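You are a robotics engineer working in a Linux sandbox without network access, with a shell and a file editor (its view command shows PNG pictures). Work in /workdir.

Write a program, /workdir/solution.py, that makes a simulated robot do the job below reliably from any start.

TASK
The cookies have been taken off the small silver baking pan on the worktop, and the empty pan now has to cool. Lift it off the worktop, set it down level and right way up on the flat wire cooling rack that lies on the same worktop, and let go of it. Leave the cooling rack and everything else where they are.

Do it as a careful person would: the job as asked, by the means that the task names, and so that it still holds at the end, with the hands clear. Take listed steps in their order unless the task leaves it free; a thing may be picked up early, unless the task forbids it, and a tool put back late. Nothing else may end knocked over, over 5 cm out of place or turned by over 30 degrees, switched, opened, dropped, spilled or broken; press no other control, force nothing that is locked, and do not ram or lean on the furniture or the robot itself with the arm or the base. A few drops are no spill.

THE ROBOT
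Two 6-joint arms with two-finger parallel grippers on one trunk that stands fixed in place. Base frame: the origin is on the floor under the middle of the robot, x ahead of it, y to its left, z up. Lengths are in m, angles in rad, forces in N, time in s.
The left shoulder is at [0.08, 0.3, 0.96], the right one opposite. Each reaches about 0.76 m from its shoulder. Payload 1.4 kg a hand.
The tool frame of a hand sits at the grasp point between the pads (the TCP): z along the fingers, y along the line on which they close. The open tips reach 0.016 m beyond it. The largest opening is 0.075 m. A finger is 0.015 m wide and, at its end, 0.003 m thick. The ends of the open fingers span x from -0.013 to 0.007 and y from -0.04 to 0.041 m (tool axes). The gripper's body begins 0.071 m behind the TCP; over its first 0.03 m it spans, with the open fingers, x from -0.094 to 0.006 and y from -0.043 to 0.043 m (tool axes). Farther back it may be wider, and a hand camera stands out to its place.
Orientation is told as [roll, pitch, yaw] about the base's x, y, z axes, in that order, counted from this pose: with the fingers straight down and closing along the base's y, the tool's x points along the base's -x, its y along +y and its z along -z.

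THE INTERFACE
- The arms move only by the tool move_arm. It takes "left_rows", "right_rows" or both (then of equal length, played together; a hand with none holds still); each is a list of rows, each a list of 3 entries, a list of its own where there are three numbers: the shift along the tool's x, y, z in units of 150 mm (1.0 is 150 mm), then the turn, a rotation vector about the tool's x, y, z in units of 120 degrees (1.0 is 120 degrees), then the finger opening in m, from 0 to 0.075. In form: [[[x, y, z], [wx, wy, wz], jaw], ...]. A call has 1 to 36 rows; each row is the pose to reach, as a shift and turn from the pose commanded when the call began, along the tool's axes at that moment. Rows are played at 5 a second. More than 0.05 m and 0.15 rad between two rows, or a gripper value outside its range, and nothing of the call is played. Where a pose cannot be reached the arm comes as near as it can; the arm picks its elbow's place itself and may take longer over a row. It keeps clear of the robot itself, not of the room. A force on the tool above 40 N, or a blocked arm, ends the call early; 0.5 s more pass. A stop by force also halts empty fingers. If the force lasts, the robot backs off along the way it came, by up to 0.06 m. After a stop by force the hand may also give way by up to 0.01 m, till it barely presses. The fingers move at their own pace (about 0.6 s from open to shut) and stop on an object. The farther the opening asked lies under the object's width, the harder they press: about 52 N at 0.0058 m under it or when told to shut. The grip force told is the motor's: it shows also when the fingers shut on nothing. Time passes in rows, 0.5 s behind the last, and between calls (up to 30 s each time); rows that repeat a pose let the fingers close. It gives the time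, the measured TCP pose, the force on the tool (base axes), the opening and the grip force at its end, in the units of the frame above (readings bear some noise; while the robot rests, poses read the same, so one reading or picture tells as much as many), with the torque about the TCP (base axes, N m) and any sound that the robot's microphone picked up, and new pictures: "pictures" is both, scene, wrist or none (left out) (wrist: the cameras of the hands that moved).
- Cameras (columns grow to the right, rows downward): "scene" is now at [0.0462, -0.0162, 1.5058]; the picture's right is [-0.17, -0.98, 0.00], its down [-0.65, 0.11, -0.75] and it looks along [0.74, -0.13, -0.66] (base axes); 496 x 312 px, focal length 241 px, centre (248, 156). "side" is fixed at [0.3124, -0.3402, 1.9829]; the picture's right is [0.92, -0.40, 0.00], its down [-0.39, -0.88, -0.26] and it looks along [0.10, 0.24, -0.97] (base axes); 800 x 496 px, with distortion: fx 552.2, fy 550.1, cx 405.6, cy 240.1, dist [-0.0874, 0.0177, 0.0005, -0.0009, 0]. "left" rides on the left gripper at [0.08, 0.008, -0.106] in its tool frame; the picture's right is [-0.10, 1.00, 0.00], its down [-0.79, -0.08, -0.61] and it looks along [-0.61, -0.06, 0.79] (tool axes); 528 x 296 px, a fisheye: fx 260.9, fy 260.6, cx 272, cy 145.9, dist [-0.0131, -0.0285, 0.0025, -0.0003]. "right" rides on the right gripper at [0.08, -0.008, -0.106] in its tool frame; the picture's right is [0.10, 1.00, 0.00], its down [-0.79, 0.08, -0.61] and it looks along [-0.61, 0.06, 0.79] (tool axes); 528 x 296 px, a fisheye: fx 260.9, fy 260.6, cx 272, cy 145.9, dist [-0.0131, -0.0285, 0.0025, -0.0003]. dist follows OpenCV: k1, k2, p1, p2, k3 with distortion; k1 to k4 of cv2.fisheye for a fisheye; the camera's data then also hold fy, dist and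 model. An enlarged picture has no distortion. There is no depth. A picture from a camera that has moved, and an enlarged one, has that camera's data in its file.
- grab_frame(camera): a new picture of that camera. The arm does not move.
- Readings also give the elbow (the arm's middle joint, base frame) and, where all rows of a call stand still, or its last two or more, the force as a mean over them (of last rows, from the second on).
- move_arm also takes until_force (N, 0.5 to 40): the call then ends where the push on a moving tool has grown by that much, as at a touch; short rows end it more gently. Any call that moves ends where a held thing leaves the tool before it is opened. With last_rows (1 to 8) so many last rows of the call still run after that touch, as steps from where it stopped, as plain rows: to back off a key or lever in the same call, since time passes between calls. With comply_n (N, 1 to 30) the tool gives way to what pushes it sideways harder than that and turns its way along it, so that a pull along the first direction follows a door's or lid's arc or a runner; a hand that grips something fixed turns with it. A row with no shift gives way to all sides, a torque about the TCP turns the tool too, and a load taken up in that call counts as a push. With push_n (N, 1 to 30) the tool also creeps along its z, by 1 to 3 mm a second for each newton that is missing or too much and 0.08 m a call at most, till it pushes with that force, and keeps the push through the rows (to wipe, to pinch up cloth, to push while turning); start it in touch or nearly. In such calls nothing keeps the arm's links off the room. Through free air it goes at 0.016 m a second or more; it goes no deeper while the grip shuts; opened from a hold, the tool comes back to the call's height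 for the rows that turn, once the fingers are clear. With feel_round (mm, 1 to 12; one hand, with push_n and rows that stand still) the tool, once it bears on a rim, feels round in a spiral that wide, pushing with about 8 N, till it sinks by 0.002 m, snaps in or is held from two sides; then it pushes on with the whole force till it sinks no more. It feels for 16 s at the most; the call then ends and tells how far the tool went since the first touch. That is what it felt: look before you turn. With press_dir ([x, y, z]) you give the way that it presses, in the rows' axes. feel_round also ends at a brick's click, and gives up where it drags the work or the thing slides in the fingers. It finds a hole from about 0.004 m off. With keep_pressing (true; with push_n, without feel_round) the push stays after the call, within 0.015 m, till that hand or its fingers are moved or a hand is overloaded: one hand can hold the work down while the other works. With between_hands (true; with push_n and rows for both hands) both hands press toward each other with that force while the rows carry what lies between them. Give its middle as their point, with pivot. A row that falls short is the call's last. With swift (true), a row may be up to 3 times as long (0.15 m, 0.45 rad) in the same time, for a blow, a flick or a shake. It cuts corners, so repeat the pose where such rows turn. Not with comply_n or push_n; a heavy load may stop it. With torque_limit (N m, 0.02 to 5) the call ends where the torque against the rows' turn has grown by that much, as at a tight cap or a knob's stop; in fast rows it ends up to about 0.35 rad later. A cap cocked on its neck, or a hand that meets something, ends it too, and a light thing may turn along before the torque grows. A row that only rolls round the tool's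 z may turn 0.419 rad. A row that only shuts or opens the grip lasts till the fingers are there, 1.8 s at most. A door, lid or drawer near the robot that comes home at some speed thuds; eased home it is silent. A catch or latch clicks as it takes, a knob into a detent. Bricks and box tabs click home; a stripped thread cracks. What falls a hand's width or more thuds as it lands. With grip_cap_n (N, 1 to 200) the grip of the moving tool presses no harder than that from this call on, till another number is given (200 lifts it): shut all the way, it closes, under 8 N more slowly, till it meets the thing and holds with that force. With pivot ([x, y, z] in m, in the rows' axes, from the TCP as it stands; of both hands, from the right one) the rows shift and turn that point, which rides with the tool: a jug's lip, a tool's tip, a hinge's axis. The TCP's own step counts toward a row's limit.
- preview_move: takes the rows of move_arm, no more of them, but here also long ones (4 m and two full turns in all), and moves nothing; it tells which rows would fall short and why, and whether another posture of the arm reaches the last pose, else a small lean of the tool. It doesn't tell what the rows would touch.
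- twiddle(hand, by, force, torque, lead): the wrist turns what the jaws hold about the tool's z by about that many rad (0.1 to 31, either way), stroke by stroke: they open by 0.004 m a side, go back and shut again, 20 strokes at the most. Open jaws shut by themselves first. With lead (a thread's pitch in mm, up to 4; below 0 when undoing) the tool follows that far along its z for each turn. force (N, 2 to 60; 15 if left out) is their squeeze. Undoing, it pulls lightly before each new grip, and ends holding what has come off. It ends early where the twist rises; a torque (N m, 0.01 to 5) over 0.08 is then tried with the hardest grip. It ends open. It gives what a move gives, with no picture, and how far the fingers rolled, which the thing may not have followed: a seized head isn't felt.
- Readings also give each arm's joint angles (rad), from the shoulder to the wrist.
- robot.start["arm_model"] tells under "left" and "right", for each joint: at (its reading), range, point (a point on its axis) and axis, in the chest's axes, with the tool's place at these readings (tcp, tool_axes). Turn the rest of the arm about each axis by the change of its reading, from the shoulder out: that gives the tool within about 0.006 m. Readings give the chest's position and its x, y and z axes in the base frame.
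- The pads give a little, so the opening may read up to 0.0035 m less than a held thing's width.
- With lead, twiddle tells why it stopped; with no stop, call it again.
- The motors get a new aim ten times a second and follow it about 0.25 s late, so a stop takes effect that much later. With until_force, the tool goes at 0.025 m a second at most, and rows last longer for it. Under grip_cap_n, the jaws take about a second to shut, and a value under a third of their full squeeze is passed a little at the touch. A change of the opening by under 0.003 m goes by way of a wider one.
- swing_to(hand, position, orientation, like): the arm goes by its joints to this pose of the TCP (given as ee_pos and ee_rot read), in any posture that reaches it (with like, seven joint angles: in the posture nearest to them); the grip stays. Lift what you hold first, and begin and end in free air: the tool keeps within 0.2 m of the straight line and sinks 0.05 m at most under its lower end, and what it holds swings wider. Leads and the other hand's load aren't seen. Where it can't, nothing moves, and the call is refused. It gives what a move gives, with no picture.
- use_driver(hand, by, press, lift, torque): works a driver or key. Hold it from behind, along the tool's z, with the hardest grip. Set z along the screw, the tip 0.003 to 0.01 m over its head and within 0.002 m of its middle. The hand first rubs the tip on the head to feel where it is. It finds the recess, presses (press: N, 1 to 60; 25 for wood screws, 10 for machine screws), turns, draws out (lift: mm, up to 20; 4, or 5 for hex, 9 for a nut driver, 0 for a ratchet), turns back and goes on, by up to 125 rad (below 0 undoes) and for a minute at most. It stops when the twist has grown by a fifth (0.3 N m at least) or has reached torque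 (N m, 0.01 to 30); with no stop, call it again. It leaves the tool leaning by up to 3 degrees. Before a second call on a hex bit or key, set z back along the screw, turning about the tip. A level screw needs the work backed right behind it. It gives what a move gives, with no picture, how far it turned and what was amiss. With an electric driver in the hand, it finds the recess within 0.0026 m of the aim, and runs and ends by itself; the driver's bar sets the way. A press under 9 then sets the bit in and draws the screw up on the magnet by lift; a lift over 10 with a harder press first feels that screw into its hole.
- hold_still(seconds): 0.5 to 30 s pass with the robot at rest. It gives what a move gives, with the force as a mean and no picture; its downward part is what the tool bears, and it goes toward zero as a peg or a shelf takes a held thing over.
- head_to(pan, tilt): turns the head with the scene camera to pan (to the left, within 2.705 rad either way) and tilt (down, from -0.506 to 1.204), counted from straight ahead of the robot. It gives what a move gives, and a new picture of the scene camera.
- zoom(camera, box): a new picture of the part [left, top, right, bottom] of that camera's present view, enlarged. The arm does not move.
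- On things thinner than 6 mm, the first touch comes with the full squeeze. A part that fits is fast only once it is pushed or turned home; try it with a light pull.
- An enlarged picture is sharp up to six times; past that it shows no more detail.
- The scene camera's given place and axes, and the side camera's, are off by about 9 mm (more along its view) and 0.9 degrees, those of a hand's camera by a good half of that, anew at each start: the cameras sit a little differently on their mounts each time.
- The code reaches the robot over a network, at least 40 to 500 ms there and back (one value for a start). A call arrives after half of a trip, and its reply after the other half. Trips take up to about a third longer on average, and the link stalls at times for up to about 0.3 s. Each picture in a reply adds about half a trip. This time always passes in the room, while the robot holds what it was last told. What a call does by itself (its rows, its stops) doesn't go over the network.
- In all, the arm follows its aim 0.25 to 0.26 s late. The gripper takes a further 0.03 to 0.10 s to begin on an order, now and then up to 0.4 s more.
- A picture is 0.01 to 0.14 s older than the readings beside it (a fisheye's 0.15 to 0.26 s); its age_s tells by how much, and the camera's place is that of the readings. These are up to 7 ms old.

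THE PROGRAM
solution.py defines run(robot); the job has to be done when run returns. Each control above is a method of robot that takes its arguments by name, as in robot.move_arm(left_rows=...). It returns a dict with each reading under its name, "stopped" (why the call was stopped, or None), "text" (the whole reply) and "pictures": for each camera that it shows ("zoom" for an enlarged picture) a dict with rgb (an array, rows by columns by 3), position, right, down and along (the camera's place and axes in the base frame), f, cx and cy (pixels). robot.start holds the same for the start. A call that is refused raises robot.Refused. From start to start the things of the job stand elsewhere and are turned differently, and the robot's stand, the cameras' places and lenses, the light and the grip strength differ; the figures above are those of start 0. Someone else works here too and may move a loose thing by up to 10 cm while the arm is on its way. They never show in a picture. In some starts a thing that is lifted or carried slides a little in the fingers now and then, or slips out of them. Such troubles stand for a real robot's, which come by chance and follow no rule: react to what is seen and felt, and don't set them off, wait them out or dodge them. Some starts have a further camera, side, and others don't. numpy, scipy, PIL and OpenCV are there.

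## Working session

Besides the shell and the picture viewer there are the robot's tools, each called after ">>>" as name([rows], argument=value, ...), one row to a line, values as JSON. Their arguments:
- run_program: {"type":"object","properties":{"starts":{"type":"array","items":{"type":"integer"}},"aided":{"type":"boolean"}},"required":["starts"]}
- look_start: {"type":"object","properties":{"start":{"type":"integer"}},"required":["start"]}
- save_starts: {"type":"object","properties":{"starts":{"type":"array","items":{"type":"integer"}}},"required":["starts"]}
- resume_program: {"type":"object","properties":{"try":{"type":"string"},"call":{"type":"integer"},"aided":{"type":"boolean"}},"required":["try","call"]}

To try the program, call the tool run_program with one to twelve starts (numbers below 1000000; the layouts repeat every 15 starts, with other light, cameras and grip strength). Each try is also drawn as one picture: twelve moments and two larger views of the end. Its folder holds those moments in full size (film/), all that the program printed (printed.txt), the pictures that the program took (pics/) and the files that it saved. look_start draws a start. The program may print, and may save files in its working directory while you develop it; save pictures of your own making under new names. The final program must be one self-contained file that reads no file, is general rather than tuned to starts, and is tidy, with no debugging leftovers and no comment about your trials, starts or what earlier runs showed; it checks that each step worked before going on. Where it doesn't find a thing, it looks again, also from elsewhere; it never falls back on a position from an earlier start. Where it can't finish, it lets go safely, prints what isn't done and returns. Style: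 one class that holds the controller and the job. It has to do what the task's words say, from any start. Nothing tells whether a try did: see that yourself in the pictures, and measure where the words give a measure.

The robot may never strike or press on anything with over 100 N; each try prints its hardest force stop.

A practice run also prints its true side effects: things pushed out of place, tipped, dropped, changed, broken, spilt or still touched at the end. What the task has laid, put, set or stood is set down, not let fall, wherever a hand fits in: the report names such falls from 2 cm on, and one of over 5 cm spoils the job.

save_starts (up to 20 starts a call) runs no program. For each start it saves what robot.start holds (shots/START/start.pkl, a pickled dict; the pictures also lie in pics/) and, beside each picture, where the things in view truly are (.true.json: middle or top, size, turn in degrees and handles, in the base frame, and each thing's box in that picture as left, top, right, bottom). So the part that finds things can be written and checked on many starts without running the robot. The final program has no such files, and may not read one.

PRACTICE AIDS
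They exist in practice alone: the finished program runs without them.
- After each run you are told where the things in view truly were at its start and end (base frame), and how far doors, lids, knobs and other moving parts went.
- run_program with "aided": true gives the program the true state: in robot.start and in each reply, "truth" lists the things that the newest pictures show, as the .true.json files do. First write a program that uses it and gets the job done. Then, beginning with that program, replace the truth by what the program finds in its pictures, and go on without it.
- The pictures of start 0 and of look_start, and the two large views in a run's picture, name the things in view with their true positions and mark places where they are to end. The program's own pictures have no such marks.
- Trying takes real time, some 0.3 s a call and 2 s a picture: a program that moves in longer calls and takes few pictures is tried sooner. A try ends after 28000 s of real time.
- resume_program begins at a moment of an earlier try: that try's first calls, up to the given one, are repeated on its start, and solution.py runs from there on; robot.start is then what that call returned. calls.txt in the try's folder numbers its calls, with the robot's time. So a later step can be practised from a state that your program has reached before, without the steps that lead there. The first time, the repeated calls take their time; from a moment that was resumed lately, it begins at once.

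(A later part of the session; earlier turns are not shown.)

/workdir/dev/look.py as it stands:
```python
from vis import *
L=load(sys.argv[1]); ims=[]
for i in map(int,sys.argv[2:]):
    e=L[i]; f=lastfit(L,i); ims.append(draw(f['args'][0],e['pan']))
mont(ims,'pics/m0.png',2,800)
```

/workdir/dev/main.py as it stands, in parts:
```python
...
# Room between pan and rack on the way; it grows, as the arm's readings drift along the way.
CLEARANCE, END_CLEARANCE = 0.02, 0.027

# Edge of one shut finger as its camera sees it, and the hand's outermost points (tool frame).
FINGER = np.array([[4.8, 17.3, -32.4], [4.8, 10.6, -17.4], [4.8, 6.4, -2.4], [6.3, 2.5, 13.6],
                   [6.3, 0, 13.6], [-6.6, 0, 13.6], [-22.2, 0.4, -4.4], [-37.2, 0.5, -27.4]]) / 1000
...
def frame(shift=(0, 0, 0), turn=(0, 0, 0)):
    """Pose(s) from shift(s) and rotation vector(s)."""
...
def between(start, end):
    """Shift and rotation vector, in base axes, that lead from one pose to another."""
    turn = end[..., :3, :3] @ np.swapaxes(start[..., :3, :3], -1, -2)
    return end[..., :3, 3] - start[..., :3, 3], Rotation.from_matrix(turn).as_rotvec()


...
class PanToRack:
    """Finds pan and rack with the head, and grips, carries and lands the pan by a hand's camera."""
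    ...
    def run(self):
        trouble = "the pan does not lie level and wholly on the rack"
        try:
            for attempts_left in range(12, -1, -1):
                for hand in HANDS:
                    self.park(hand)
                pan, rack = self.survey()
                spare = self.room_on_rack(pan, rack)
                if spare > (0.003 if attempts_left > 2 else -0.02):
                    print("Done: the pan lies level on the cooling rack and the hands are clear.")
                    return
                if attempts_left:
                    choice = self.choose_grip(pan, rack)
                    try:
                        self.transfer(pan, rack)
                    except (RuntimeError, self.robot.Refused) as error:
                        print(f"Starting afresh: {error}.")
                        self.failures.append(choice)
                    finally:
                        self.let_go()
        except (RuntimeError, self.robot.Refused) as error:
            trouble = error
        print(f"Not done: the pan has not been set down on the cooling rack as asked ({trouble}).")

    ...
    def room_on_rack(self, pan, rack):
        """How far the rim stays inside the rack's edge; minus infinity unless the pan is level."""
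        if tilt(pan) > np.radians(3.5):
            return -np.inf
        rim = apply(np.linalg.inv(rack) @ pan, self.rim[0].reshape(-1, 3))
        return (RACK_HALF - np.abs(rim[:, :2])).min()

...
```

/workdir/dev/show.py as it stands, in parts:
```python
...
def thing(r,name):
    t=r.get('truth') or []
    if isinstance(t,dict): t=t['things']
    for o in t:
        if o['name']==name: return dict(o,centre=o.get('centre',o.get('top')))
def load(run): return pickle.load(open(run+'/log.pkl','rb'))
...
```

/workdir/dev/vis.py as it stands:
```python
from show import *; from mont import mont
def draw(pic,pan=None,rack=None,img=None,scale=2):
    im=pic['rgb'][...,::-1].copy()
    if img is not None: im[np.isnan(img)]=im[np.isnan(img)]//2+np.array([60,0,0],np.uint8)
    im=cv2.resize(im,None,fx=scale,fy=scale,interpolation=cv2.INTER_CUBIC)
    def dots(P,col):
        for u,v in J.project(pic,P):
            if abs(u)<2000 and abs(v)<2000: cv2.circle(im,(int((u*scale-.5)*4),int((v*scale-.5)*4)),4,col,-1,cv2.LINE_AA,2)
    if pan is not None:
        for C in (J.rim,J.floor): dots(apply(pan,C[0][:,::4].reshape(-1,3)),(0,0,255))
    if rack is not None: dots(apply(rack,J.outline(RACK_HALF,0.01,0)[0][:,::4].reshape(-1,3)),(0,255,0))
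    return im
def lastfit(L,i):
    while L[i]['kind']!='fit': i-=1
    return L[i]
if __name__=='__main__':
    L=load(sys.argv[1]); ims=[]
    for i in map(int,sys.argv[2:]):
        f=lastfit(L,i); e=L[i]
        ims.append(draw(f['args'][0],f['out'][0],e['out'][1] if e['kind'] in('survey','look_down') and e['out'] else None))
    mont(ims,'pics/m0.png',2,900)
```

```bash
cd /workdir; python - <<'E'
s=open('dev/main.py').read()
def rep(a,b):
    global s
    assert s.count(a)==1,a
    s=s.replace(a,b)
rep('''            for attempts_left in range(12, -1, -1):
''','''            for attempt, wanted in enumerate(ROOM_WANTED, 1):
''')
rep('''                spare = self.room_on_rack(pan, rack)
                if spare > (0.003 if attempts_left > 2 else -0.02):
''','''                if self.room_on_rack(pan, rack) > wanted:
''')
rep('''                if attempts_left:
''','''                if attempt < len(ROOM_WANTED):
''')
rep('''CLEARANCE, END_CLEARANCE = 0.02, 0.027
''','''CLEARANCE, END_CLEARANCE = 0.02, 0.027
# Room wanted between the pan's rim and the rack's edge, attempt by attempt.
ROOM_WANTED = (0.01,) * 5 + (0.003,) * 5 + (-0.02,) * 3
''')
open('dev/main.py','w').write(s)
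E
cat > dev/blind.py <<'E'

# practice: the first survey finds nothing in its first k viewpoints
_vp = PanToRack.viewpoints
def _viewpoints(self):
    first = not getattr(self, '_done', False); self._done = True
    k = [1, 2, 4, 4, 4, 6][int(abs(self.robot.start['right_ee_pos'][1]) * 1e4) % 6] if first else 0
    if first: print('blind for', k)
    for i, views in enumerate(_vp(self)):
        if i >= k: yield views
PanToRack.viewpoints = _viewpoints
E
cat dev/main.py dev/wrap.py dev/blind.py > solution.py
```

```text
(no output)
```

>>> run_program(starts=[1000,1001,1002,1003,1004,1005], aided=true)

```text
start 1000: the program ran to its end; ended at 225 s after 156 calls; force stops 1, the hardest at 40 N; side effects: none; picture: runs/018_start1000/film.png
truly, at the start (base frame, m): small baking pan middle [0.532, -0.213, 0.922], turned -93.0 degrees; cooling rack top [0.59, 0.102, 0.928], turned 0.0 degrees; cooling rack middle [0.59, 0.102, 0.919], turned 0.0 degrees; dish cloth middle [0.602, 0.508, 0.911], its own corners [[0.433, 0.667, 0.911], [0.444, 0.362, 0.912], [0.752, 0.361, 0.911], [0.741, 0.665, 0.911]], 100% lying open; top supply cupboard drawer middle [0.663, 0.378, 0.787], slid to 0.0 (shut 0.0, open 0.475); mini oven door middle [0.667, -0.451, 1.053], turned to -0.0 degrees (shut 0.0, open 88.0); left supply cupboard cupboard door middle [0.465, -0.118, 0.515], turned to 0.0 degrees (shut 0.0, open 94.0); second supply cupboard drawer middle [0.663, 0.378, 0.641], slid to 0.0 (shut 0.0, open 0.475)
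truly, at the end (base frame, m): small baking pan middle [0.588, 0.094, 0.94], turned -7.0 degrees; cooling rack top [0.59, 0.101, 0.928], turned 0.0 degrees; dish cloth middle [0.602, 0.508, 0.911], its own corners [[0.433, 0.667, 0.911], [0.444, 0.362, 0.912], [0.752, 0.361, 0.911], [0.741, 0.665, 0.911]], 100% lying open; mini oven door middle [0.667, -0.451, 1.053], turned to -0.0 degrees (shut 0.0, open 88.0)
truly, parts that move: top supply cupboard drawer slides from 0 (shut) to 475 (open) mm: 0 at the start, 0 to 0 on the way, 0 at the end; mini oven door turns from 0 (shut) to 88 (open) degrees: -0 at the start, -0 to -0 on the way, -0 at the end; left supply cupboard cupboard door turns from 0 (shut) to 94 (open) degrees: 0 at the start, 0 to 0 on the way, 0 at the end; second supply cupboard drawer slides from 0 (shut) to 475 (open) mm: 0 at the start, 0 to 0 on the way, 0 at the end
blind for 4
Starting afresh: the pan is not where it was.
Starting afresh: the arm was stopped (stopped in row 1 (right hand): the force on the tool passed its limit at 40 N (the readings are from after the stop); the commanded pose is now the measured one).
Done: the pan lies level on the cooling rack and the hands are clear.

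start 1001: the program ran to its end; ended at 138 s after 105 calls; force stops 0; side effects: none; picture: runs/018_start1001/film.png
truly, at the start (base frame, m): small baking pan middle [0.504, -0.248, 0.922], turned -90.0 degrees; cooling rack top [0.552, 0.147, 0.928], turned 71.0 degrees; cooling rack middle [0.552, 0.147, 0.919], turned 71.0 degrees; mini oven door middle [0.667, -0.351, 1.053], turned to -0.0 degrees (shut 0.0, open 88.0); top supply cupboard drawer middle [0.663, 0.478, 0.787], slid to 0.0 (shut 0.0, open 0.475); right supply cupboard cupboard door middle [0.465, -0.425, 0.515], turned to 0.0 degrees (shut 0.0, open 94.0); dish cloth middle [0.602, 0.608, 0.911], its own corners [[0.433, 0.767, 0.911], [0.444, 0.462, 0.912], [0.752, 0.461, 0.911], [0.741, 0.765, 0.911]], 100% lying open
truly, at the end (base frame, m): small baking pan middle [0.556, 0.145, 0.94], turned -108.0 degrees; cooling rack top [0.553, 0.147, 0.928], turned 71.0 degrees; dish cloth middle [0.602, 0.608, 0.911], its own corners [[0.433, 0.767, 0.911], [0.444, 0.462, 0.912], [0.752, 0.461, 0.911], [0.741, 0.765, 0.911]], 100% lying open; mini oven timer dial middle [0.653, -0.572, 1.004], turned to -0.0 degrees (shut 0.0, open 270.0); mini oven door middle [0.667, -0.351, 1.053], turned to -0.0 degrees (shut 0.0, open 88.0); mini oven temperature dial middle [0.653, -0.572, 1.102], turned to -0.0 degrees (shut 0.0, open 270.0); cooling rack middle [0.553, 0.147, 0.919], turned 71.0 degrees
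truly, parts that move: mini oven door turns from 0 (shut) to 88 (open) degrees: -0 at the start, -0 to -0 on the way, -0 at the end; top supply cupboard drawer slides from 0 (shut) to 475 (open) mm: 0 at the start, 0 to 0 on the way, 0 at the end; right supply cupboard cupboard door turns from 0 (shut) to 94 (open) degrees: 0 at the start, 0 to 0 on the way, 0 at the end; mini oven timer dial turns from 0 (shut) to 270 (open) degrees: -0 at the start, -0 to -0 on the way, -0 at the end; mini oven temperature dial turns from 0 (shut) to 270 (open) degrees: -0 at the start, -0 to -0 on the way, -0 at the end
blind for 2
Done: the pan lies level on the cooling rack and the hands are clear.

start 1002: the program ran to its end; ended at 102 s after 75 calls; force stops 0; side effects: none; picture: runs/018_start1002/film.png
truly, at the start (base frame, m): small baking pan middle [0.654, -0.121, 0.922], turned 18.0 degrees; cooling rack top [0.59, 0.196, 0.928], turned 0.0 degrees; cooling rack middle [0.59, 0.196, 0.919], turned 0.0 degrees; top supply cupboard drawer middle [0.663, 0.428, 0.787], slid to 0.0 (shut 0.0, open 0.475); dish cloth middle [0.602, 0.558, 0.911], its own corners [[0.433, 0.717, 0.911], [0.444, 0.412, 0.912], [0.752, 0.411, 0.911], [0.741, 0.715, 0.911]], 100% lying open; mini oven door middle [0.667, -0.401, 1.053], turned to -0.0 degrees (shut 0.0, open 88.0); right supply cupboard cupboard door middle [0.465, -0.475, 0.515], turned to 0.0 degrees (shut 0.0, open 94.0); second supply cupboard drawer middle [0.663, 0.428, 0.641], slid to 0.0 (shut 0.0, open 0.475)
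truly, at the end (base frame, m): small baking pan middle [0.572, 0.21, 0.94], turned 4.0 degrees; cooling rack top [0.59, 0.196, 0.928], turned 0.0 degrees; dish cloth middle [0.602, 0.558, 0.911], its own corners [[0.433, 0.717, 0.911], [0.444, 0.412, 0.912], [0.752, 0.411, 0.911], [0.741, 0.715, 0.911]], 100% lying open; mini oven door middle [0.667, -0.401, 1.053], turned to -0.0 degrees (shut 0.0, open 88.0); cooling rack middle [0.59, 0.196, 0.919], turned 0.0 degrees; mini oven timer dial middle [0.653, -0.622, 1.004], turned to -0.0 degrees (shut 0.0, open 270.0); mini oven temperature dial middle [0.653, -0.622, 1.102], turned to -0.0 degrees (shut 0.0, open 270.0)
truly, parts that move: top supply cupboard drawer slides from 0 (shut) to 475 (open) mm: 0 at the start, 0 to 0 on the way, 0 at the end; mini oven door turns from 0 (shut) to 88 (open) degrees: -0 at the start, -0 to -0 on the way, -0 at the end; right supply cupboard cupboard door turns from 0 (shut) to 94 (open) degrees: 0 at the start, 0 to 0 on the way, 0 at the end; second supply cupboard drawer slides from 0 (shut) to 475 (open) mm: 0 at the start, 0 to 0 on the way, 0 at the end; mini oven timer dial turns from 0 (shut) to 270 (open) degrees: -0 at the start, -0 to -0 on the way, -0 at the end; mini oven temperature dial turns from 0 (shut) to 270 (open) degrees: -0 at the start, -0 to -0 on the way, -0 at the end; left supply cupboard cupboard door turns from 0 (shut) to 94 (open) degrees: 0 at the start, 0 to 0 on the way, 0 at the end
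blind for 2
Done: the pan lies level on the cooling rack and the hands are clear.

start 1003: the program ran to its end; ended at 40 s after 22 calls; force stops 0; side effects: none; picture: runs/018_start1003/film.png
truly, at the start (base frame, m): small baking pan middle [0.549, -0.145, 0.922], turned 80.0 degrees; cooling rack top [0.59, 0.163, 0.928], turned 0.0 degrees; cooling rack middle [0.59, 0.163, 0.919], turned 0.0 degrees; dish cloth middle [0.602, 0.558, 0.911], its own corners [[0.433, 0.717, 0.911], [0.444, 0.412, 0.912], [0.752, 0.411, 0.911], [0.741, 0.715, 0.911]], 100% lying open; top supply cupboard drawer middle [0.663, 0.428, 0.787], slid to 0.0 (shut 0.0, open 0.475); mini oven door middle [0.667, -0.401, 1.053], turned to -0.0 degrees (shut 0.0, open 88.0); right supply cupboard cupboard door middle [0.465, -0.475, 0.515], turned to 0.0 degrees (shut 0.0, open 94.0); second supply cupboard drawer middle [0.663, 0.428, 0.641], slid to 0.0 (shut 0.0, open 0.475)
truly, at the end (base frame, m): small baking pan middle [0.549, -0.145, 0.922], turned 80.0 degrees; cooling rack top [0.59, 0.163, 0.928], turned 0.0 degrees; dish cloth middle [0.602, 0.558, 0.911], its own corners [[0.433, 0.717, 0.911], [0.444, 0.412, 0.912], [0.752, 0.411, 0.911], [0.741, 0.715, 0.911]], 100% lying open; mini oven door middle [0.667, -0.401, 1.053], turned to -0.0 degrees (shut 0.0, open 88.0); mini oven timer dial middle [0.653, -0.622, 1.004], turned to -0.0 degrees (shut 0.0, open 270.0); mini oven temperature dial middle [0.653, -0.622, 1.102], turned to -0.0 degrees (shut 0.0, open 270.0); cooling rack middle [0.59, 0.163, 0.919], turned 0.0 degrees
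truly, parts that move: top supply cupboard drawer slides from 0 (shut) to 475 (open) mm: 0 at the start, 0 to 0 on the way, 0 at the end; mini oven door turns from 0 (shut) to 88 (open) degrees: -0 at the start, -0 to -0 on the way, -0 at the end; right supply cupboard cupboard door turns from 0 (shut) to 94 (open) degrees: 0 at the start, 0 to 0 on the way, 0 at the end; second supply cupboard drawer slides from 0 (shut) to 475 (open) mm: 0 at the start, 0 to 0 on the way, 0 at the end; mini oven timer dial turns from 0 (shut) to 270 (open) degrees: -0 at the start, -0 to -0 on the way, -0 at the end; mini oven temperature dial turns from 0 (shut) to 270 (open) degrees: -0 at the start, -0 to -0 on the way, -0 at the end
blind for 4
Not done: the pan has not been set down on the cooling rack as asked (the pan was not found).

start 1004: the program ran to its end; ended at 33 s after 22 calls; force stops 0; side effects: none; picture: runs/018_start1004/film.png
truly, at the start (base frame, m): small baking pan middle [0.534, -0.127, 0.922], turned 149.0 degrees; cooling rack top [0.59, 0.187, 0.928], turned 0.0 degrees; cooling rack middle [0.59, 0.187, 0.919], turned 0.0 degrees; mini oven door middle [0.667, -0.351, 1.053], turned to -0.0 degrees (shut 0.0, open 88.0); top supply cupboard drawer middle [0.663, 0.478, 0.787], slid to 0.0 (shut 0.0, open 0.475); right supply cupboard cupboard door middle [0.465, -0.425, 0.515], turned to 0.0 degrees (shut 0.0, open 94.0); dish cloth middle [0.602, 0.608, 0.911], its own corners [[0.433, 0.767, 0.911], [0.444, 0.462, 0.912], [0.752, 0.461, 0.911], [0.741, 0.765, 0.911]], 100% lying open
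truly, at the end (base frame, m): small baking pan middle [0.534, -0.127, 0.922], turned 149.0 degrees; cooling rack top [0.59, 0.187, 0.928], turned 0.0 degrees; dish cloth middle [0.602, 0.608, 0.911], its own corners [[0.433, 0.767, 0.911], [0.444, 0.462, 0.912], [0.752, 0.461, 0.911], [0.741, 0.765, 0.911]], 100% lying open; mini oven timer dial middle [0.653, -0.572, 1.004], turned to -0.0 degrees (shut 0.0, open 270.0); mini oven door middle [0.667, -0.351, 1.053], turned to -0.0 degrees (shut 0.0, open 88.0); mini oven temperature dial middle [0.653, -0.572, 1.102], turned to -0.0 degrees (shut 0.0, open 270.0); cooling rack middle [0.59, 0.187, 0.919], turned 0.0 degrees
truly, parts that move: mini oven door turns from 0 (shut) to 88 (open) degrees: -0 at the start, -0 to -0 on the way, -0 at the end; top supply cupboard drawer slides from 0 (shut) to 475 (open) mm: 0 at the start, 0 to 0 on the way, 0 at the end; right supply cupboard cupboard door turns from 0 (shut) to 94 (open) degrees: 0 at the start, 0 to 0 on the way, 0 at the end; mini oven timer dial turns from 0 (shut) to 270 (open) degrees: -0 at the start, -0 to -0 on the way, -0 at the end; mini oven temperature dial turns from 0 (shut) to 270 (open) degrees: -0 at the start, -0 to -0 on the way, -0 at the end
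blind for 4
Not done: the pan has not been set down on the cooling rack as asked (the pan was not found).

start 1005: the program ran to its end; ended at 209 s after 155 calls; force stops 0; side effects: none; picture: runs/018_start1005/film.png
truly, at the start (base frame, m): small baking pan middle [0.521, -0.295, 0.922], turned 71.0 degrees; cooling rack top [0.59, 0.09, 0.928], turned 0.0 degrees; cooling rack middle [0.59, 0.09, 0.919], turned 0.0 degrees; mini oven timer dial middle [0.653, -0.622, 1.004], turned to -0.0 degrees (shut 0.0, open 270.0); dish cloth middle [0.602, 0.558, 0.911], its own corners [[0.433, 0.717, 0.911], [0.444, 0.412, 0.912], [0.752, 0.411, 0.911], [0.741, 0.715, 0.911]], 100% lying open; top supply cupboard drawer middle [0.663, 0.428, 0.787], slid to 0.0 (shut 0.0, open 0.475); mini oven temperature dial middle [0.653, -0.622, 1.102], turned to -0.0 degrees (shut 0.0, open 270.0); right supply cupboard cupboard door middle [0.465, -0.475, 0.515], turned to 0.0 degrees (shut 0.0, open 94.0)
truly, at the end (base frame, m): small baking pan middle [0.602, 0.089, 0.94], turned 180.0 degrees; cooling rack top [0.59, 0.09, 0.928], turned 0.0 degrees; dish cloth middle [0.602, 0.558, 0.911], its own corners [[0.433, 0.717, 0.911], [0.444, 0.412, 0.912], [0.752, 0.411, 0.911], [0.741, 0.715, 0.911]], 100% lying open; mini oven door middle [0.667, -0.401, 1.053], turned to -0.0 degrees (shut 0.0, open 88.0); mini oven timer dial middle [0.653, -0.622, 1.004], turned to -0.0 degrees (shut 0.0, open 270.0); mini oven temperature dial middle [0.653, -0.622, 1.102], turned to -0.0 degrees (shut 0.0, open 270.0)
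truly, parts that move: mini oven timer dial turns from 0 (shut) to 270 (open) degrees: -0 at the start, -0 to -0 on the way, -0 at the end; top supply cupboard drawer slides from 0 (shut) to 475 (open) mm: 0 at the start, 0 to 0 on the way, 0 at the end; mini oven temperature dial turns from 0 (shut) to 270 (open) degrees: -0 at the start, -0 to -0 on the way, -0 at the end; right supply cupboard cupboard door turns from 0 (shut) to 94 (open) degrees: 0 at the start, 0 to 0 on the way, 0 at the end; mini oven door turns from 0 (shut) to 88 (open) degrees: -0 at the start, -0 to -0 on the way, -0 at the end; left supply cupboard cupboard door turns from 0 (shut) to 94 (open) degrees: 0 at the start, 0 to 0 on the way, 0 at the end; second supply cupboard drawer slides from 0 (shut) to 475 (open) mm: 0 at the start, 0 to 0 on the way, 0 at the end
blind for 2
Done: the pan lies level on the cooling rack and the hands are clear.
```

```bash
cd /workdir; python dev/brief.py 018; python dev/show.py runs/018_start1000 | cut -c1-200 | head -50; ls runs/018_start1003/pics | tail -5
```

```text
runs/018_start1000
   30 survey pan [ 710. -106.  925.] rel [ 243. -221.] 2 tilt 2.7 q 0.40 0.24 | 0.28 -0.06 room -191
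   grip right short lean 0
   wrist q min 0.24 0.07 0.13
   85 survey pan [ 540. -214.  899.] rel [ -57. -314.] 87 tilt 1.4 q 0.61 0.53 | 0.52 0.42 room -316
   grip right long lean 7
   136 STOPPED ['transfer', 'pinch', 'glide', 'drive'] stopped in row 1 (right hand): the force on the tool passed its limit at 40 N (the readings are from after the stop); the commanded pose is now the measured one
   wrist q min 0.53 0.32 0.34
   158 survey pan [ 548. -216.  897.] rel [ -51. -316.] 86 tilt 0.9 q 0.62 0.55 | 0.55 0.45 room -318
   grip right long lean 0
   wrist q min 0.47 0.29 0.28 | held a 34..39 bk -9..-2 al 2 gf 56 looks 19 | carry foot 29..38 tilt<=3; last foot 18
   563 survey pan [625. 105. 914.] rel [29.  4.] 138 tilt 0.2 q 0.57 0.45 | 0.57 0.46 room -20
   grip left short lean 7
   wrist q min 0.44 0.27 0.25 | held a 37..41 bk -9..-5 al 1 gf 58 looks 12 | carry foot 39..46 tilt<=4; last foot 17
   842 survey pan [598.  94. 913.] rel [ 0. -6.] 173 tilt 0.9 q 0.53 0.42 | 0.57 0.49 room 14
runs/018_start1001
   27 survey pan [ 493. -249.  903.] rel [-388.  -89.] 19 tilt 0.7 q 0.66 0.62 | 0.52 0.49 room -333
   grip right long lean 23
   wrist q min 0.48 0.34 0.26 | held a 37..45 bk -11..-6 al 4 gf 57 looks 17 | carry foot 30..35 tilt<=2; last foot 18
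   400 survey pan [568. 113. 919.] rel [-18. -38.] 9 tilt 0.5 q 0.61 0.52 | 0.58 0.48 room -20
   grip left long lean 0
   wrist q min 0.56 0.47 0.26 | held a 38..41 bk -10..-8 al 1 gf 55 looks 9 | carry foot 38..45 tilt<=1; last foot 18
   632 survey pan [547. 141. 917.] rel [ 3. -7.] 2 tilt 1.0 q 0.58 0.52 | 0.56 0.53 room 23
runs/018_start1002
   27 survey pan [ 648. -120.  923.] rel [  63. -320.] 17 tilt 0.7 q 0.63 0.55 | 0.42 0.33 room -313
   grip right short lean 23
   wrist q min 0.39 0.24 0.17 | held a 35..40 bk -8..-3 al 5 gf 54 looks 19 | carry foot 36..46 tilt<=1; last foot 18
   435 survey pan [562. 207. 944.] rel [-17.  15.] 3 tilt 0.3 q 0.52 0.41 | 0.51 0.42 room 12
runs/018_start1003
runs/018_start1004
runs/018_start1005
   27 survey pan [ 508. -281.  914.] rel [ -72. -385.] 71 tilt 0.2 q 0.65 0.53 | 0.49 0.34 room -400
   grip right long lean 0
   wrist q min 0.48 0.25 0.29 | held a 39..41 bk -9..-5 al 4 gf 52 looks 21 | carry foot 29..43 tilt<=3; last foot 17
   447 survey pan [551. 108. 930.] rel [-21.  10.] 137 tilt 0.3 q 0.57 0.43 | 0.58 0.52 room -28
   grip left short lean 7
   wrist q min 0.43 0.26 0.25 | held a 37..40 bk -10..-7 al 2 gf 53 looks 11 | carry foot 37..40 tilt<=1; last foot 17
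   720 survey pan [583.  87. 931.] rel [ 11. -10.] 171 tilt 0.5 q 0.55 0.48 | 0.54 0.50 room 8
   grip left short lean 0
   wrist q min 0.50 0.35 0.25 | held a 37..42 bk -8..-5 al 3 gf 52 looks 8 | carry foot 40..53 tilt<=2; last foot 18
   941 survey pan [585.  98. 932.] rel [13.  1.] -0 tilt 0.5 q 0.58 0.48 | 0.53 0.47 room 31
30 survey pan [ 710.3 -106.2  924.7] 2 tilt 2.7 q 0.40 0.24 0.14 36 rack [466.9 114.8] q 0.28 -0.06 0 cpu 1.4 scans [12.5  2.4  4.2]
   room -191
32 grip right [-127.8    0. ] lean 0 cpu 1.0
 64 approach a 36 out -8.8 al -0.1 bk109.5 q 0.24 0.07 0.13 n21 nose -0.1 roll  2.7 low  11 gap75.0 gf  0 Fz -1 | err [178. 107.  15.] yaw-85 tilt 0 foot   0
65 let_go [ 517.3 -109.4 1047.6] F [4.8, 2.8, 1.3] gap 0.02
66 let_go [ 498.2 -109.  1076.8] F [1.2, -1.6, -2.5] gap 0.0299
67 let_go [ 473.1 -108.7 1117.6] F [-0.2, -1.6, -2.4] gap 0.0499
85 survey pan [ 539.6 -213.8  899. ] 88 tilt 1.4 q 0.61 0.53 0.35 36 rack [593.7 101. ] q 0.52 0.42 1 cpu 2.0 scans [20.6 15.   8.6  3.7 21.  20. ]
   room -316
87 grip right [ 0.  97.8] lean 7 cpu 0.9
103 approach a 34 out-15.2 al 14.6 bk108.2 q 0.63 0.60 0.34 n19 nose  1.8 roll -2.4 low -13 gap75.0 gf  0 Fz  2 | err [ 6. 13. -5.] yaw -0 tilt 0 foot   0
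107 approach a 37 out -0.3 al -2.7 bk 71.3 q 0.62 0.60 0.38 n17 nose  2.0 roll -2.6 low -14 gap75.0 gf  0 Fz  2 | err [ 7. 13. -6.] yaw -0 tilt 0 foot   0
111 approach a 37 out -1.1 al -1.7 bk 45.1 q 0.53 0.32 0.38 n17 nose  2.5 roll -2.0 low -12 gap49.9 gf  0 Fz  2 | err [ 7.  9. -5.] yaw -1 tilt 0 foot   0
115 approach a 36 out  2.1 al -1.7 bk 31.0 q 0.54 0.56 0.37 n16 nose  2.7 roll -2.1 low -14 gap29.9 gf  0 Fz  1 | err [ 9.  8. -6.] yaw -1 tilt 0 foot   0
119 pinch    a 37 out -1.6 al  0.1 bk 23.7 q 0.54 0.55 0.35 n16 nose  3.1 roll -1.8 low -14 gap21.9 gf  0 Fz  1 | err [ 9.  7. -6.] yaw -1 tilt 0 foot   0
123 pinch    a 37 out  0.4 al -0.4 bk 15.9 q 0.56 0.56 0.35 n15 nose  3.2 roll -1.7 low -13 gap21.9 gf  0 Fz  2 | err [ 9.  7. -6.] yaw -1 tilt 0 foot   0
127 pinch    a 37 out -0.0 al  0.3 bk 12.8 q 0.58 0.57 0.35 n15 nose  3.1 roll -2.0 low -15 gap21.9 gf  0 Fz  5 | err [ 9.  7. -6.] yaw -1 tilt 0 foot   0
131 pinch    a 38 out -3.3 al -0.7 bk 10.2 q 0.56 0.58 0.35 n14 nose  3.3 roll -2.0 low -15 gap21.9 gf  0 Fz  7 | err [10.  8. -7.] yaw -1 tilt 0 foot   0
135 pinch    a 39 out -7.4 al -1.7 bk  6.8 q 0.57 0.56 0.36 n11 nose  3.1 roll -2.0 low -16 gap21.9 gf  0 Fz  8 | err [10.  9. -8.] yaw -1 tilt 0 foot   0
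136 STOPPED ['run', 'transfer', 'pinch', 'glide', 'drive'] stopped in row 1 (right hand): the force on the tool passed its limit at 40 N (the readings are from after the stop); the commanded pose is n
138 let_go [ 437.6 -196.5  941.9] F [2.6, 1.0, 0.2] gap 0.0198
139 let_go [ 415.  -196.6  961.9] F [3.5, 0.9, -0.4] gap 0.0299
140 let_go [ 385.8 -196.4  991.8] F [1.2, -0.2, -2.1] gap 0.0499
158 survey pan [ 547.6 -215.7  896.5] 87 tilt 0.9 q 0.62 0.55 0.36 36 rack [595.7 100.7] q 0.55 0.45 1 cpu 2.0 scans [26.2 17.   3.5  3.6 23.4 22.5]
   room -318
160 grip right [ 0.  97.8] lean 0 cpu 0.9
176 approach a 35 out-12.0 al  9.8 bk103.2 q 0.62 0.56 0.37 n19 nose  1.3 roll -3.3 low -11 gap74.7 gf  0 Fz  3 | err [ 4. 10. -2.] yaw  0 tilt 0 foot   0
180 approach a 37 out -1.5 al  0.2 bk 68.9 q 0.57 0.48 0.37 n18 nose  1.5 roll -3.0 low  -9 gap74.7 gf  0 Fz  3 | err [ 3.  8. -1.] yaw -0 tilt 0 foot   0
184 approach a 37 out  0.5 al -3.2 bk 44.9 q 0.55 0.45 0.35 n18 nose  1.2 roll -2.4 low  -8 gap49.9 gf  0 Fz  1 | err [ 3.  4. -1.] yaw -1 tilt 0 foot   0
188 approach a 35 out  6.7 al -1.5 bk 26.3 q 0.52 0.42 0.33 n16 nose  2.1 roll -1.9 low  -8 gap29.9 gf  0 Fz -1 | err [ 3.  3. -1.] yaw -2 tilt 0 foot   0
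192 approach a 37 out -1.3 al -0.8 bk 29.4 q 0.49 0.32 0.34 n18 nose  2.4 roll -2.2 low  -9 gap29.9 gf  0 Fz -0 | err [ 5.  3. -2.] yaw -1 tilt 0 foot   0
196 pinch    a 38 out -5.1 al -0.4 bk 26.5 q 0.54 0.46 0.36 n15 nose  2.6 roll -2.3 low -11 gap21.9 gf  0 Fz  2 | err [ 7.  4. -3.] yaw -1 tilt 0 foot   0
200 pinch    a 37 out -2.1 al  2.3 bk 19.5 q 0.55 0.41 0.34 n17 nose  2.5 roll -2.1 low -11 gap21.9 gf  0 Fz  2 | err [ 7.  5. -3.] yaw -1 tilt 0 foot   0
204 pinch    a 36 out  2.3 al  2.6 bk 10.0 q 0.52 0.37 0.36 n16 nose  2.8 roll -1.9 low -10 gap21.9 gf  0 Fz  1 | err [ 6.  5. -3.] yaw -1 tilt 0 foot   0
208 pinch    a 37 out -0.3 al  0.7 bk  8.5 q 0.53 0.41 0.34 n16 nose  2.7 roll -1.9 low -11 gap21.9 gf  0 Fz  4 | err [ 7.  6. -3.] yaw -1 tilt 0 foot   0
212 pinch    a 37 out -2.0 al -0.1 bk  7.4 q 0.49 0.35 0.34 n15 nose  2.8 roll -2.0 low -12 gap21.9 gf  0 Fz  5 | err [ 8.  6. -4.] yaw -1 tilt 0 foot   0
216 pinch    a 38 out -3.1 al -0.8 bk  3.1 q 0.49 0.41 0.33 n12 nose  2.6 roll -2.0 low -11 gap15.9 gf  0 Fz  5 | err [ 8.  6. -4.] yaw -1 tilt 0 foot   0
220 pinch    a 39 out -4.5 al -3.0 bk  0.9 q 0.53 0.41 0.36 n11 nose  2.5 roll -1.9 low -11 gap15.6 gf  0 Fz  8 | err [ 6.  5. -4.] yaw -1 tilt 0 foot   0
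224 pinch    a 38 out -4.8 al -3.5 bk  0.8 q 0.52 0.39 0.31 n11 nose  2.4 roll -2.0 low -11 gap15.6 gf  0 Fz  6 | err [ 6.  4. -4.] yaw -1 tilt 0 foot   0
228 pinch    a 38 out -4.8 al -3.7 bk  0.2 q 0.50 0.38 0.35 n11 nose  2.3 roll -1.8 low -11 gap15.6 gf  0 Fz  9 | err [ 5.  4. -4.] yaw -1 tilt 0 foot   0
232 pinch    a 38 out -4.3 al -2.0 bk  1.3 q 0.54 0.45 0.35 n11 nose  2.3 roll -1.9 low -12 gap15.6 gf  0 Fz 11 | err [ 6.  5. -5.] yaw -1 tilt 0 foot   0
236 pinch    a 37 out -4.1 al -2.1 bk  1.2 q 0.49 0.32 0.35 n11 nose  2.3 roll -1.8 low -12 gap15.6 gf  0 Fz 13 | err [ 7.  5. -5.] yaw -1 tilt 0 foot   0
240 pinch    a 38 out -3.1 al -1.8 bk  1.8 q 0.50 0.41 0.34 n11 nose  2.2 roll -1.8 low -13 gap15.6 gf  0 Fz 17 | err [ 8.  4. -6.] yaw -2 tilt 0 foot   0
244 pinch    a 38 out -0.7 al -1.6 bk -4.2 q 0.48 0.36 0.31 n12 nose  2.5 roll -1.8 low  -9 gap 6.9 gf 57 Fz 14 | err [ 3.  5. -3.] yaw -1 tilt 1 foot   0
259 lift     a 38 out -0.4 al -2.4 bk -2.9 q 0.49 0.39 0.32 n12 nose  0.7 roll -0.2 low  -1 gap 6.9 gf 57 Fz  6 | err [ 4.  4. -1.] yaw -2 tilt 1 foot   0
274 lift     a 34 out  1.2 al -1.9 bk -6.5 q 0.51 0.40 0.33 n12 nose -1.5 roll  1.1 low  -1 gap 6.9 gf 57 Fz -4 | err [3. 5. 2.] yaw -2 tilt 1 foot   0
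288 lift     a 38 out  0.6 al -2.3 bk -2.7 q 0.52 0.38 0.28 n12 nose -5.7 roll  0.1 low   8 gap 6.9 gf 57 Fz -5 | err [ 5.  5. -0.] yaw -1 tilt 5 foot   7
302 lift     a 38 out  0.7 al -2.0 bk -3.7 q 0.53 0.42 0.30 n12 nose -0.5 roll -0.0 low  30 gap 6.9 gf 57 Fz -2 | err [5. 8. 1.] yaw -1 tilt 0 foot  28
316 lift     a 38 out  0.8 al -1.5 bk -4.2 q 0.48 0.34 0.33 n12 nose  1.0 roll  0.5 low  36 gap 6.9 gf 57 Fz -2 | err [5. 7. 2.] yaw -2 tilt 2 foot  32
321 moved_rack [22.1 22.1] [-3.  3.] -1 
019_zoom.png
020_left.json
020_left.png
023_right.json
023_right.png
```

View /workdir/runs/018_start1000/film.png

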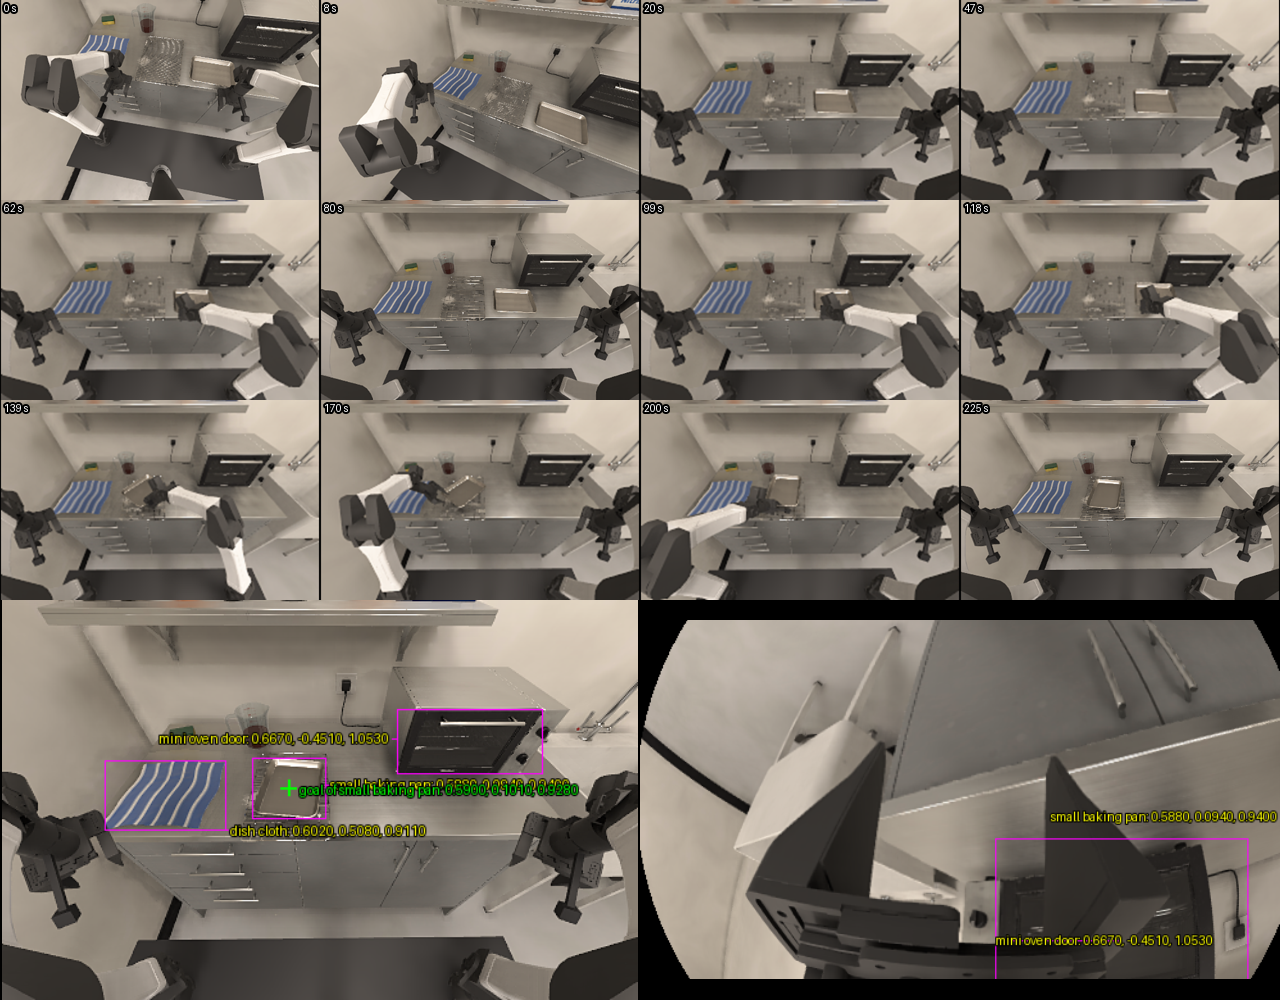

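```bash
cd /workdir; python dev/look.py runs/018_start1000 123 131 135 240; python - <<'E'
import sys; sys.path.insert(0,'dev')
from show import *
L=load('runs/018_start1000'); print(L[0]['mount'])
def tool(r,h): return frame(r[h+'_ee_pos'],Rotation.from_euler('xyz',r[h+'_ee_rot']).as_rotvec())@np.diag([-1.,1,-1,1])
h='right'; cmd=tool(L[0]['r'],h)
for i,e in enumerate(L[:262]):
    if e['kind']=='call' and e['name']=='move_arm' and 'right_rows' in e['kw']:
        r=e['r']; s,w,j=e['kw'][h+'_rows'][-1]; cmd=cmd@frame(np.array(s)*.15,np.array(w)*np.radians(120)); m=tool(r,h)
        if r['stopped']: cmd=m
        t=thing(r,'small baking pan')
        if i>100: print(i,e['stack'][2],m[:3,3]*1e3,'lag',(cmd-m)[:3,3]*1e3,np.degrees(between(m,cmd)[1]),'F',r[h+'_force'],'M',r[h+'_moment'],np.round(r[h+'_joint angles'],2).tolist(),t and t['centre'], r['text'][-80:] if 'sound' in r['text'] else '')
print(np.array(L[0]['r']['arm_model']['right']['range']).round(2).tolist())
E
```

```text
{'left': array([ 0., -0., -0.]), 'right': array([-0.,  0., -0.])}
104 transfer [ 396.3 -192.   978.7] lag [ 0.5 -1.7 -3.4] [-0.5  0.  -0.1] F [1.0, -0.8, 2.1] M [-0.01, 0.13, 0.05] [0.62, -0.03, 0.0, 2.05, 0.61, 2.05, -0.97] [0.532, -0.213, 0.922] 
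108 transfer [ 413.1 -195.   958.5] lag [-0.2 -1.6 -4. ] [-0.1  0.6  0.2] F [0.2, -0.1, 2.2] M [-0.03, 0.01, -0.02] [0.59, 0.03, 0.0, 2.08, 0.5, 2.04, -1.0] [0.532, -0.213, 0.922] 
112 transfer [ 421.6 -195.4  944.2] lag [ 1.3 -2.7 -3.7] [-0.3  0.2 -0. ] F [-0.2, 0.6, 0.9] M [0.0, 0.03, -0.06] [0.57, 0.08, 0.0, 2.09, 0.45, 2.04, -1.0] [0.532, -0.213, 0.922] 
116 transfer [ 428.8 -198.4  940.3] lag [ 0.4 -1.6 -4.9] [-0.5  0.3 -0.1] F [0.1, 1.7, 0.9] M [0.02, 0.02, -0.07] [0.55, 0.1, 0.0, 2.09, 0.41, 2.03, -1.02] [0.532, -0.213, 0.922] 
120 transfer [ 432.8 -198.1  933. ] lag [ 0.3 -1.6 -4.8] [-0.8  0.3 -0.2] F [-0.4, 1.5, 1.5] M [0.02, 0.06, -0.03] [0.55, 0.12, 0.0, 2.1, 0.37, 2.03, -1.02] [0.532, -0.213, 0.922] 
124 transfer [ 435.2 -198.4  930.3] lag [ 3.2 -1.8 -8.1] [-0.5  0.4 -0.2] F [-4.9, -0.4, 4.6] M [0.04, 0.18, 0.04] [0.55, 0.14, 0.0, 2.1, 0.36, 2.05, -1.02] [0.532, -0.213, 0.922] 
128 transfer [ 440.2 -197.9  929.9] lag [  3.4  -2.3 -13.7] [ 0.2  1.1 -0.4] F [-5.4, 3.4, 7.4] M [-0.03, 0.23, -0.07] [0.55, 0.15, 0.0, 2.1, 0.33, 2.05, -1.04] [0.532, -0.213, 0.922] 
132 transfer [ 447.7 -197.4  929.3] lag [ -1.3  -3.5 -21.3] [ 0.3  3.  -0.2] F [-6.8, 1.4, 8.2] M [0.08, 0.14, -0.04] [0.54, 0.16, 0.0, 2.09, 0.3, 2.04, -1.05] [0.535, -0.214, 0.922] 
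136 transfer [ 447.3 -197.2  929. ] lag [0. 0. 0.] [0. 0. 0.] F [-0.3, 0.2, -0.1] M [-0.04, 0.0, 0.03] [0.54, 0.16, 0.0, 2.09, 0.3, 2.04, -1.04] [0.538, -0.214, 0.922] 
138 let_go [ 437.6 -196.5  941.9] lag [-3.7 -0.3  2. ] [-0.2  0.  -0.1] F [2.6, 1.0, 0.2] M [0.04, -0.01, 0.05] [0.55, 0.11, 0.0, 2.09, 0.36, 2.05, -1.03] [0.538, -0.214, 0.922] 
139 let_go [ 415.  -196.6  961.9] lag [-1.4 -0.   2.6] [-0.4 -0.1 -0.4] F [3.5, 0.9, -0.4] M [0.04, -0.02, 0.07] [0.59, 0.02, 0.0, 2.11, 0.46, 2.06, -1.0] [0.538, -0.214, 0.922] 
140 let_go [ 385.8 -196.4  991.8] lag [0.  0.9 6.8] [-0.1 -1.1 -0.1] F [1.2, -0.2, -2.1] M [0.04, 0.01, 0.04] [0.65, -0.09, 0.0, 2.07, 0.64, 2.09, -0.94] [0.538, -0.214, 0.922] 
141 park [ 252.5 -449.6 1023.3] lag [-2.5  0.5  3.5] [ 0.  -0.6 -0.7] F [1.0, 1.1, -0.3] M [-0.08, -0.01, 0.06] [-0.64, -0.29, 0.0, 1.9, 1.13, 1.6, -0.0] [0.538, -0.214, 0.922] 
161 transfer [ 392.7 -209.1 1018.3] lag [ 2.2  1.5 -1.3] [-0.8  0.   0.5] F [0.6, -0.3, 2.9] M [0.05, 0.09, -0.01] [0.52, -0.14, 0.0, 1.97, 0.76, 1.88, -1.06] [0.538, -0.214, 0.922] 
177 transfer [ 401.7 -201.4  983.8] lag [ 1.4  1.9 -2.1] [-0.3  0.   0.3] F [1.2, 0.0, 2.6] M [0.0, 0.07, -0.05] [0.53, -0.12, 0.0, 2.11, 0.55, 1.88, -1.07] [0.538, -0.214, 0.922] 
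181 transfer [ 415.3 -199.6  964. ] lag [ 1.3  0.7 -2.1] [-0.3  0.2 -0. ] F [-1.4, 1.9, 1.1] M [-0.04, 0.01, -0.03] [0.51, -0.06, 0.0, 2.14, 0.44, 1.87, -1.09] [0.538, -0.214, 0.922] 
185 transfer [ 422.  -200.8  944.8] lag [ 5.6 -0.4  4.3] [ 0.1 -0.9 -0.6] F [-2.4, -2.1, -1.3] M [0.0, 0.09, 0.03] [0.5, 0.01, 0.0, 2.13, 0.41, 1.88, -1.08] [0.538, -0.214, 0.922] 
189 transfer [ 427.6 -202.2  950. ] lag [ 3.4 -0.6  3.8] [ 0.2 -0.8 -0.7] F [-1.3, -1.6, -0.2] M [-0.04, 0.09, 0.07] [0.5, 0.01, 0.0, 2.13, 0.39, 1.91, -1.08] [0.538, -0.214, 0.922] 
193 transfer [ 433.8 -202.7  948.9] lag [ 1.2 -1.2 -2.1] [-0.2 -0.   0.1] F [-0.9, 0.4, 2.2] M [-0.05, 0.06, -0.08] [0.49, 0.02, 0.0, 2.14, 0.35, 1.9, -1.08] [0.538, -0.214, 0.922] 
197 transfer [ 435.9 -204.4  940.9] lag [ 0.5  0.3 -3.4] [-0.4  0.4  0.2] F [-1.5, -0.2, 1.6] M [0.01, 0.02, 0.0] [0.48, 0.04, 0.0, 2.16, 0.31, 1.88, -1.1] [0.538, -0.214, 0.922] 
201 transfer [ 438.1 -203.6  931.1] lag [ 2.1  1.9 -0.9] [-0.2  0.1  0.2] F [-3.9, -2.1, 1.4] M [0.06, 0.08, 0.05] [0.48, 0.06, 0.0, 2.16, 0.3, 1.88, -1.11] [0.538, -0.214, 0.922] 
205 transfer [ 442.1 -201.9  931. ] lag [ 5.1  2.5 -5.5] [0.1 0.  0.3] F [-5.9, -1.7, 3.8] M [0.02, 0.17, 0.03] [0.48, 0.08, 0.0, 2.15, 0.28, 1.9, -1.11] [0.538, -0.214, 0.922] 
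209 transfer [ 444.4 -201.2  930.7] lag [ 5.2  2.3 -8.4] [0.4 0.4 0.3] F [-7.8, -0.6, 5.4] M [0.01, 0.2, -0.04] [0.48, 0.09, 0.0, 2.15, 0.27, 1.9, -1.12] [0.538, -0.214, 0.922] 
213 transfer [ 448.7 -200.2  928.6] lag [  1.9   1.3 -10.7] [0.5 1.1 0.2] F [-6.6, -0.6, 5.1] M [0.0, 0.16, 0.01] [0.48, 0.1, 0.0, 2.15, 0.25, 1.89, -1.12] [0.538, -0.214, 0.922] 
217 transfer [ 452.3 -199.1  928.1] lag [ -1.5  -0.5 -15.2] [0.3 2.5 0.2] F [-6.9, -1.5, 7.7] M [-0.01, 0.06, -0.01] [0.48, 0.11, 0.0, 2.14, 0.24, 1.89, -1.12] [0.541, -0.214, 0.922] 
221 transfer [ 454.8 -199.2  928.1] lag [ -5.   -3.1 -21.4] [-0.3  3.3 -0.2] F [-7.3, 0.8, 6.3] M [-0.06, 0.12, -0.03] [0.47, 0.12, 0.0, 2.12, 0.26, 1.88, -1.12] [0.543, -0.214, 0.922] 
225 transfer [ 457.  -199.3  927.8] lag [ -8.6  -6.2 -27.4] [-0.7  4.6 -0.2] F [-6.2, 0.3, 9.2] M [-0.02, 0.14, 0.06] [0.47, 0.13, 0.0, 2.12, 0.25, 1.89, -1.11] [0.546, -0.215, 0.922] 
229 transfer [ 457.1 -199.5  927. ] lag [-10.1  -9.4 -33. ] [-1.   5.8 -0.3] F [-9.4, 1.4, 11.3] M [0.07, 0.01, 0.07] [0.47, 0.13, 0.0, 2.11, 0.25, 1.89, -1.11] [0.546, -0.215, 0.922] 
233 transfer [ 458.3 -199.7  926.6] lag [-12.2 -10.9 -38.6] [-1.1  6.4 -0.5] F [-11.3, 1.5, 13.3] M [0.07, 0.11, 0.04] [0.47, 0.14, 0.0, 2.1, 0.27, 1.89, -1.11] [0.547, -0.215, 0.922] 
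237 transfer [ 458.3 -199.9  926.1] lag [-12.9 -12.6 -43.8] [-1.2  6.9 -0.6] F [-12.8, 1.8, 16.9] M [0.11, 0.16, 0.08] [0.47, 0.15, 0.0, 2.1, 0.27, 1.89, -1.11] [0.547, -0.215, 0.922] 
241 transfer [ 463.6 -201.1  923.9] lag [-18.2 -11.4 -41.6] [-1.4  7.7 -0.5] F [-6.9, 3.0, 14.0] M [0.04, 0.32, -0.02] [0.46, 0.16, 0.0, 2.1, 0.24, 1.89, -1.12] [0.555, -0.217, 0.924] 
246 transfer [ 463.4 -201.5  925.7] lag [-17.9 -11.  -23.3] [-1.5  5.5 -0.7] F [3.6, 4.2, 6.2] M [-0.2, 0.23, -0.15] [0.46, 0.15, 0.0, 2.11, 0.23, 1.9, -1.12] [0.555, -0.217, 0.924] 
261 transfer [ 441.8 -209.9  928.3] lag [ 3.  -1.4 11.2] [-0.6 -1.4 -0.1] F [0.0, 0.9, -4.0] M [0.1, -0.16, 0.03] [0.45, 0.12, 0.0, 2.06, 0.42, 1.87, -1.1] [0.534, -0.226, 0.924] 
[[-2.58, 3.02], [-1.54, 2.06], [0.0, 0.0], [0.03, 3.05], [-1.54, 1.54], [0.03, 3.11], [-2.06, 2.06]]
```

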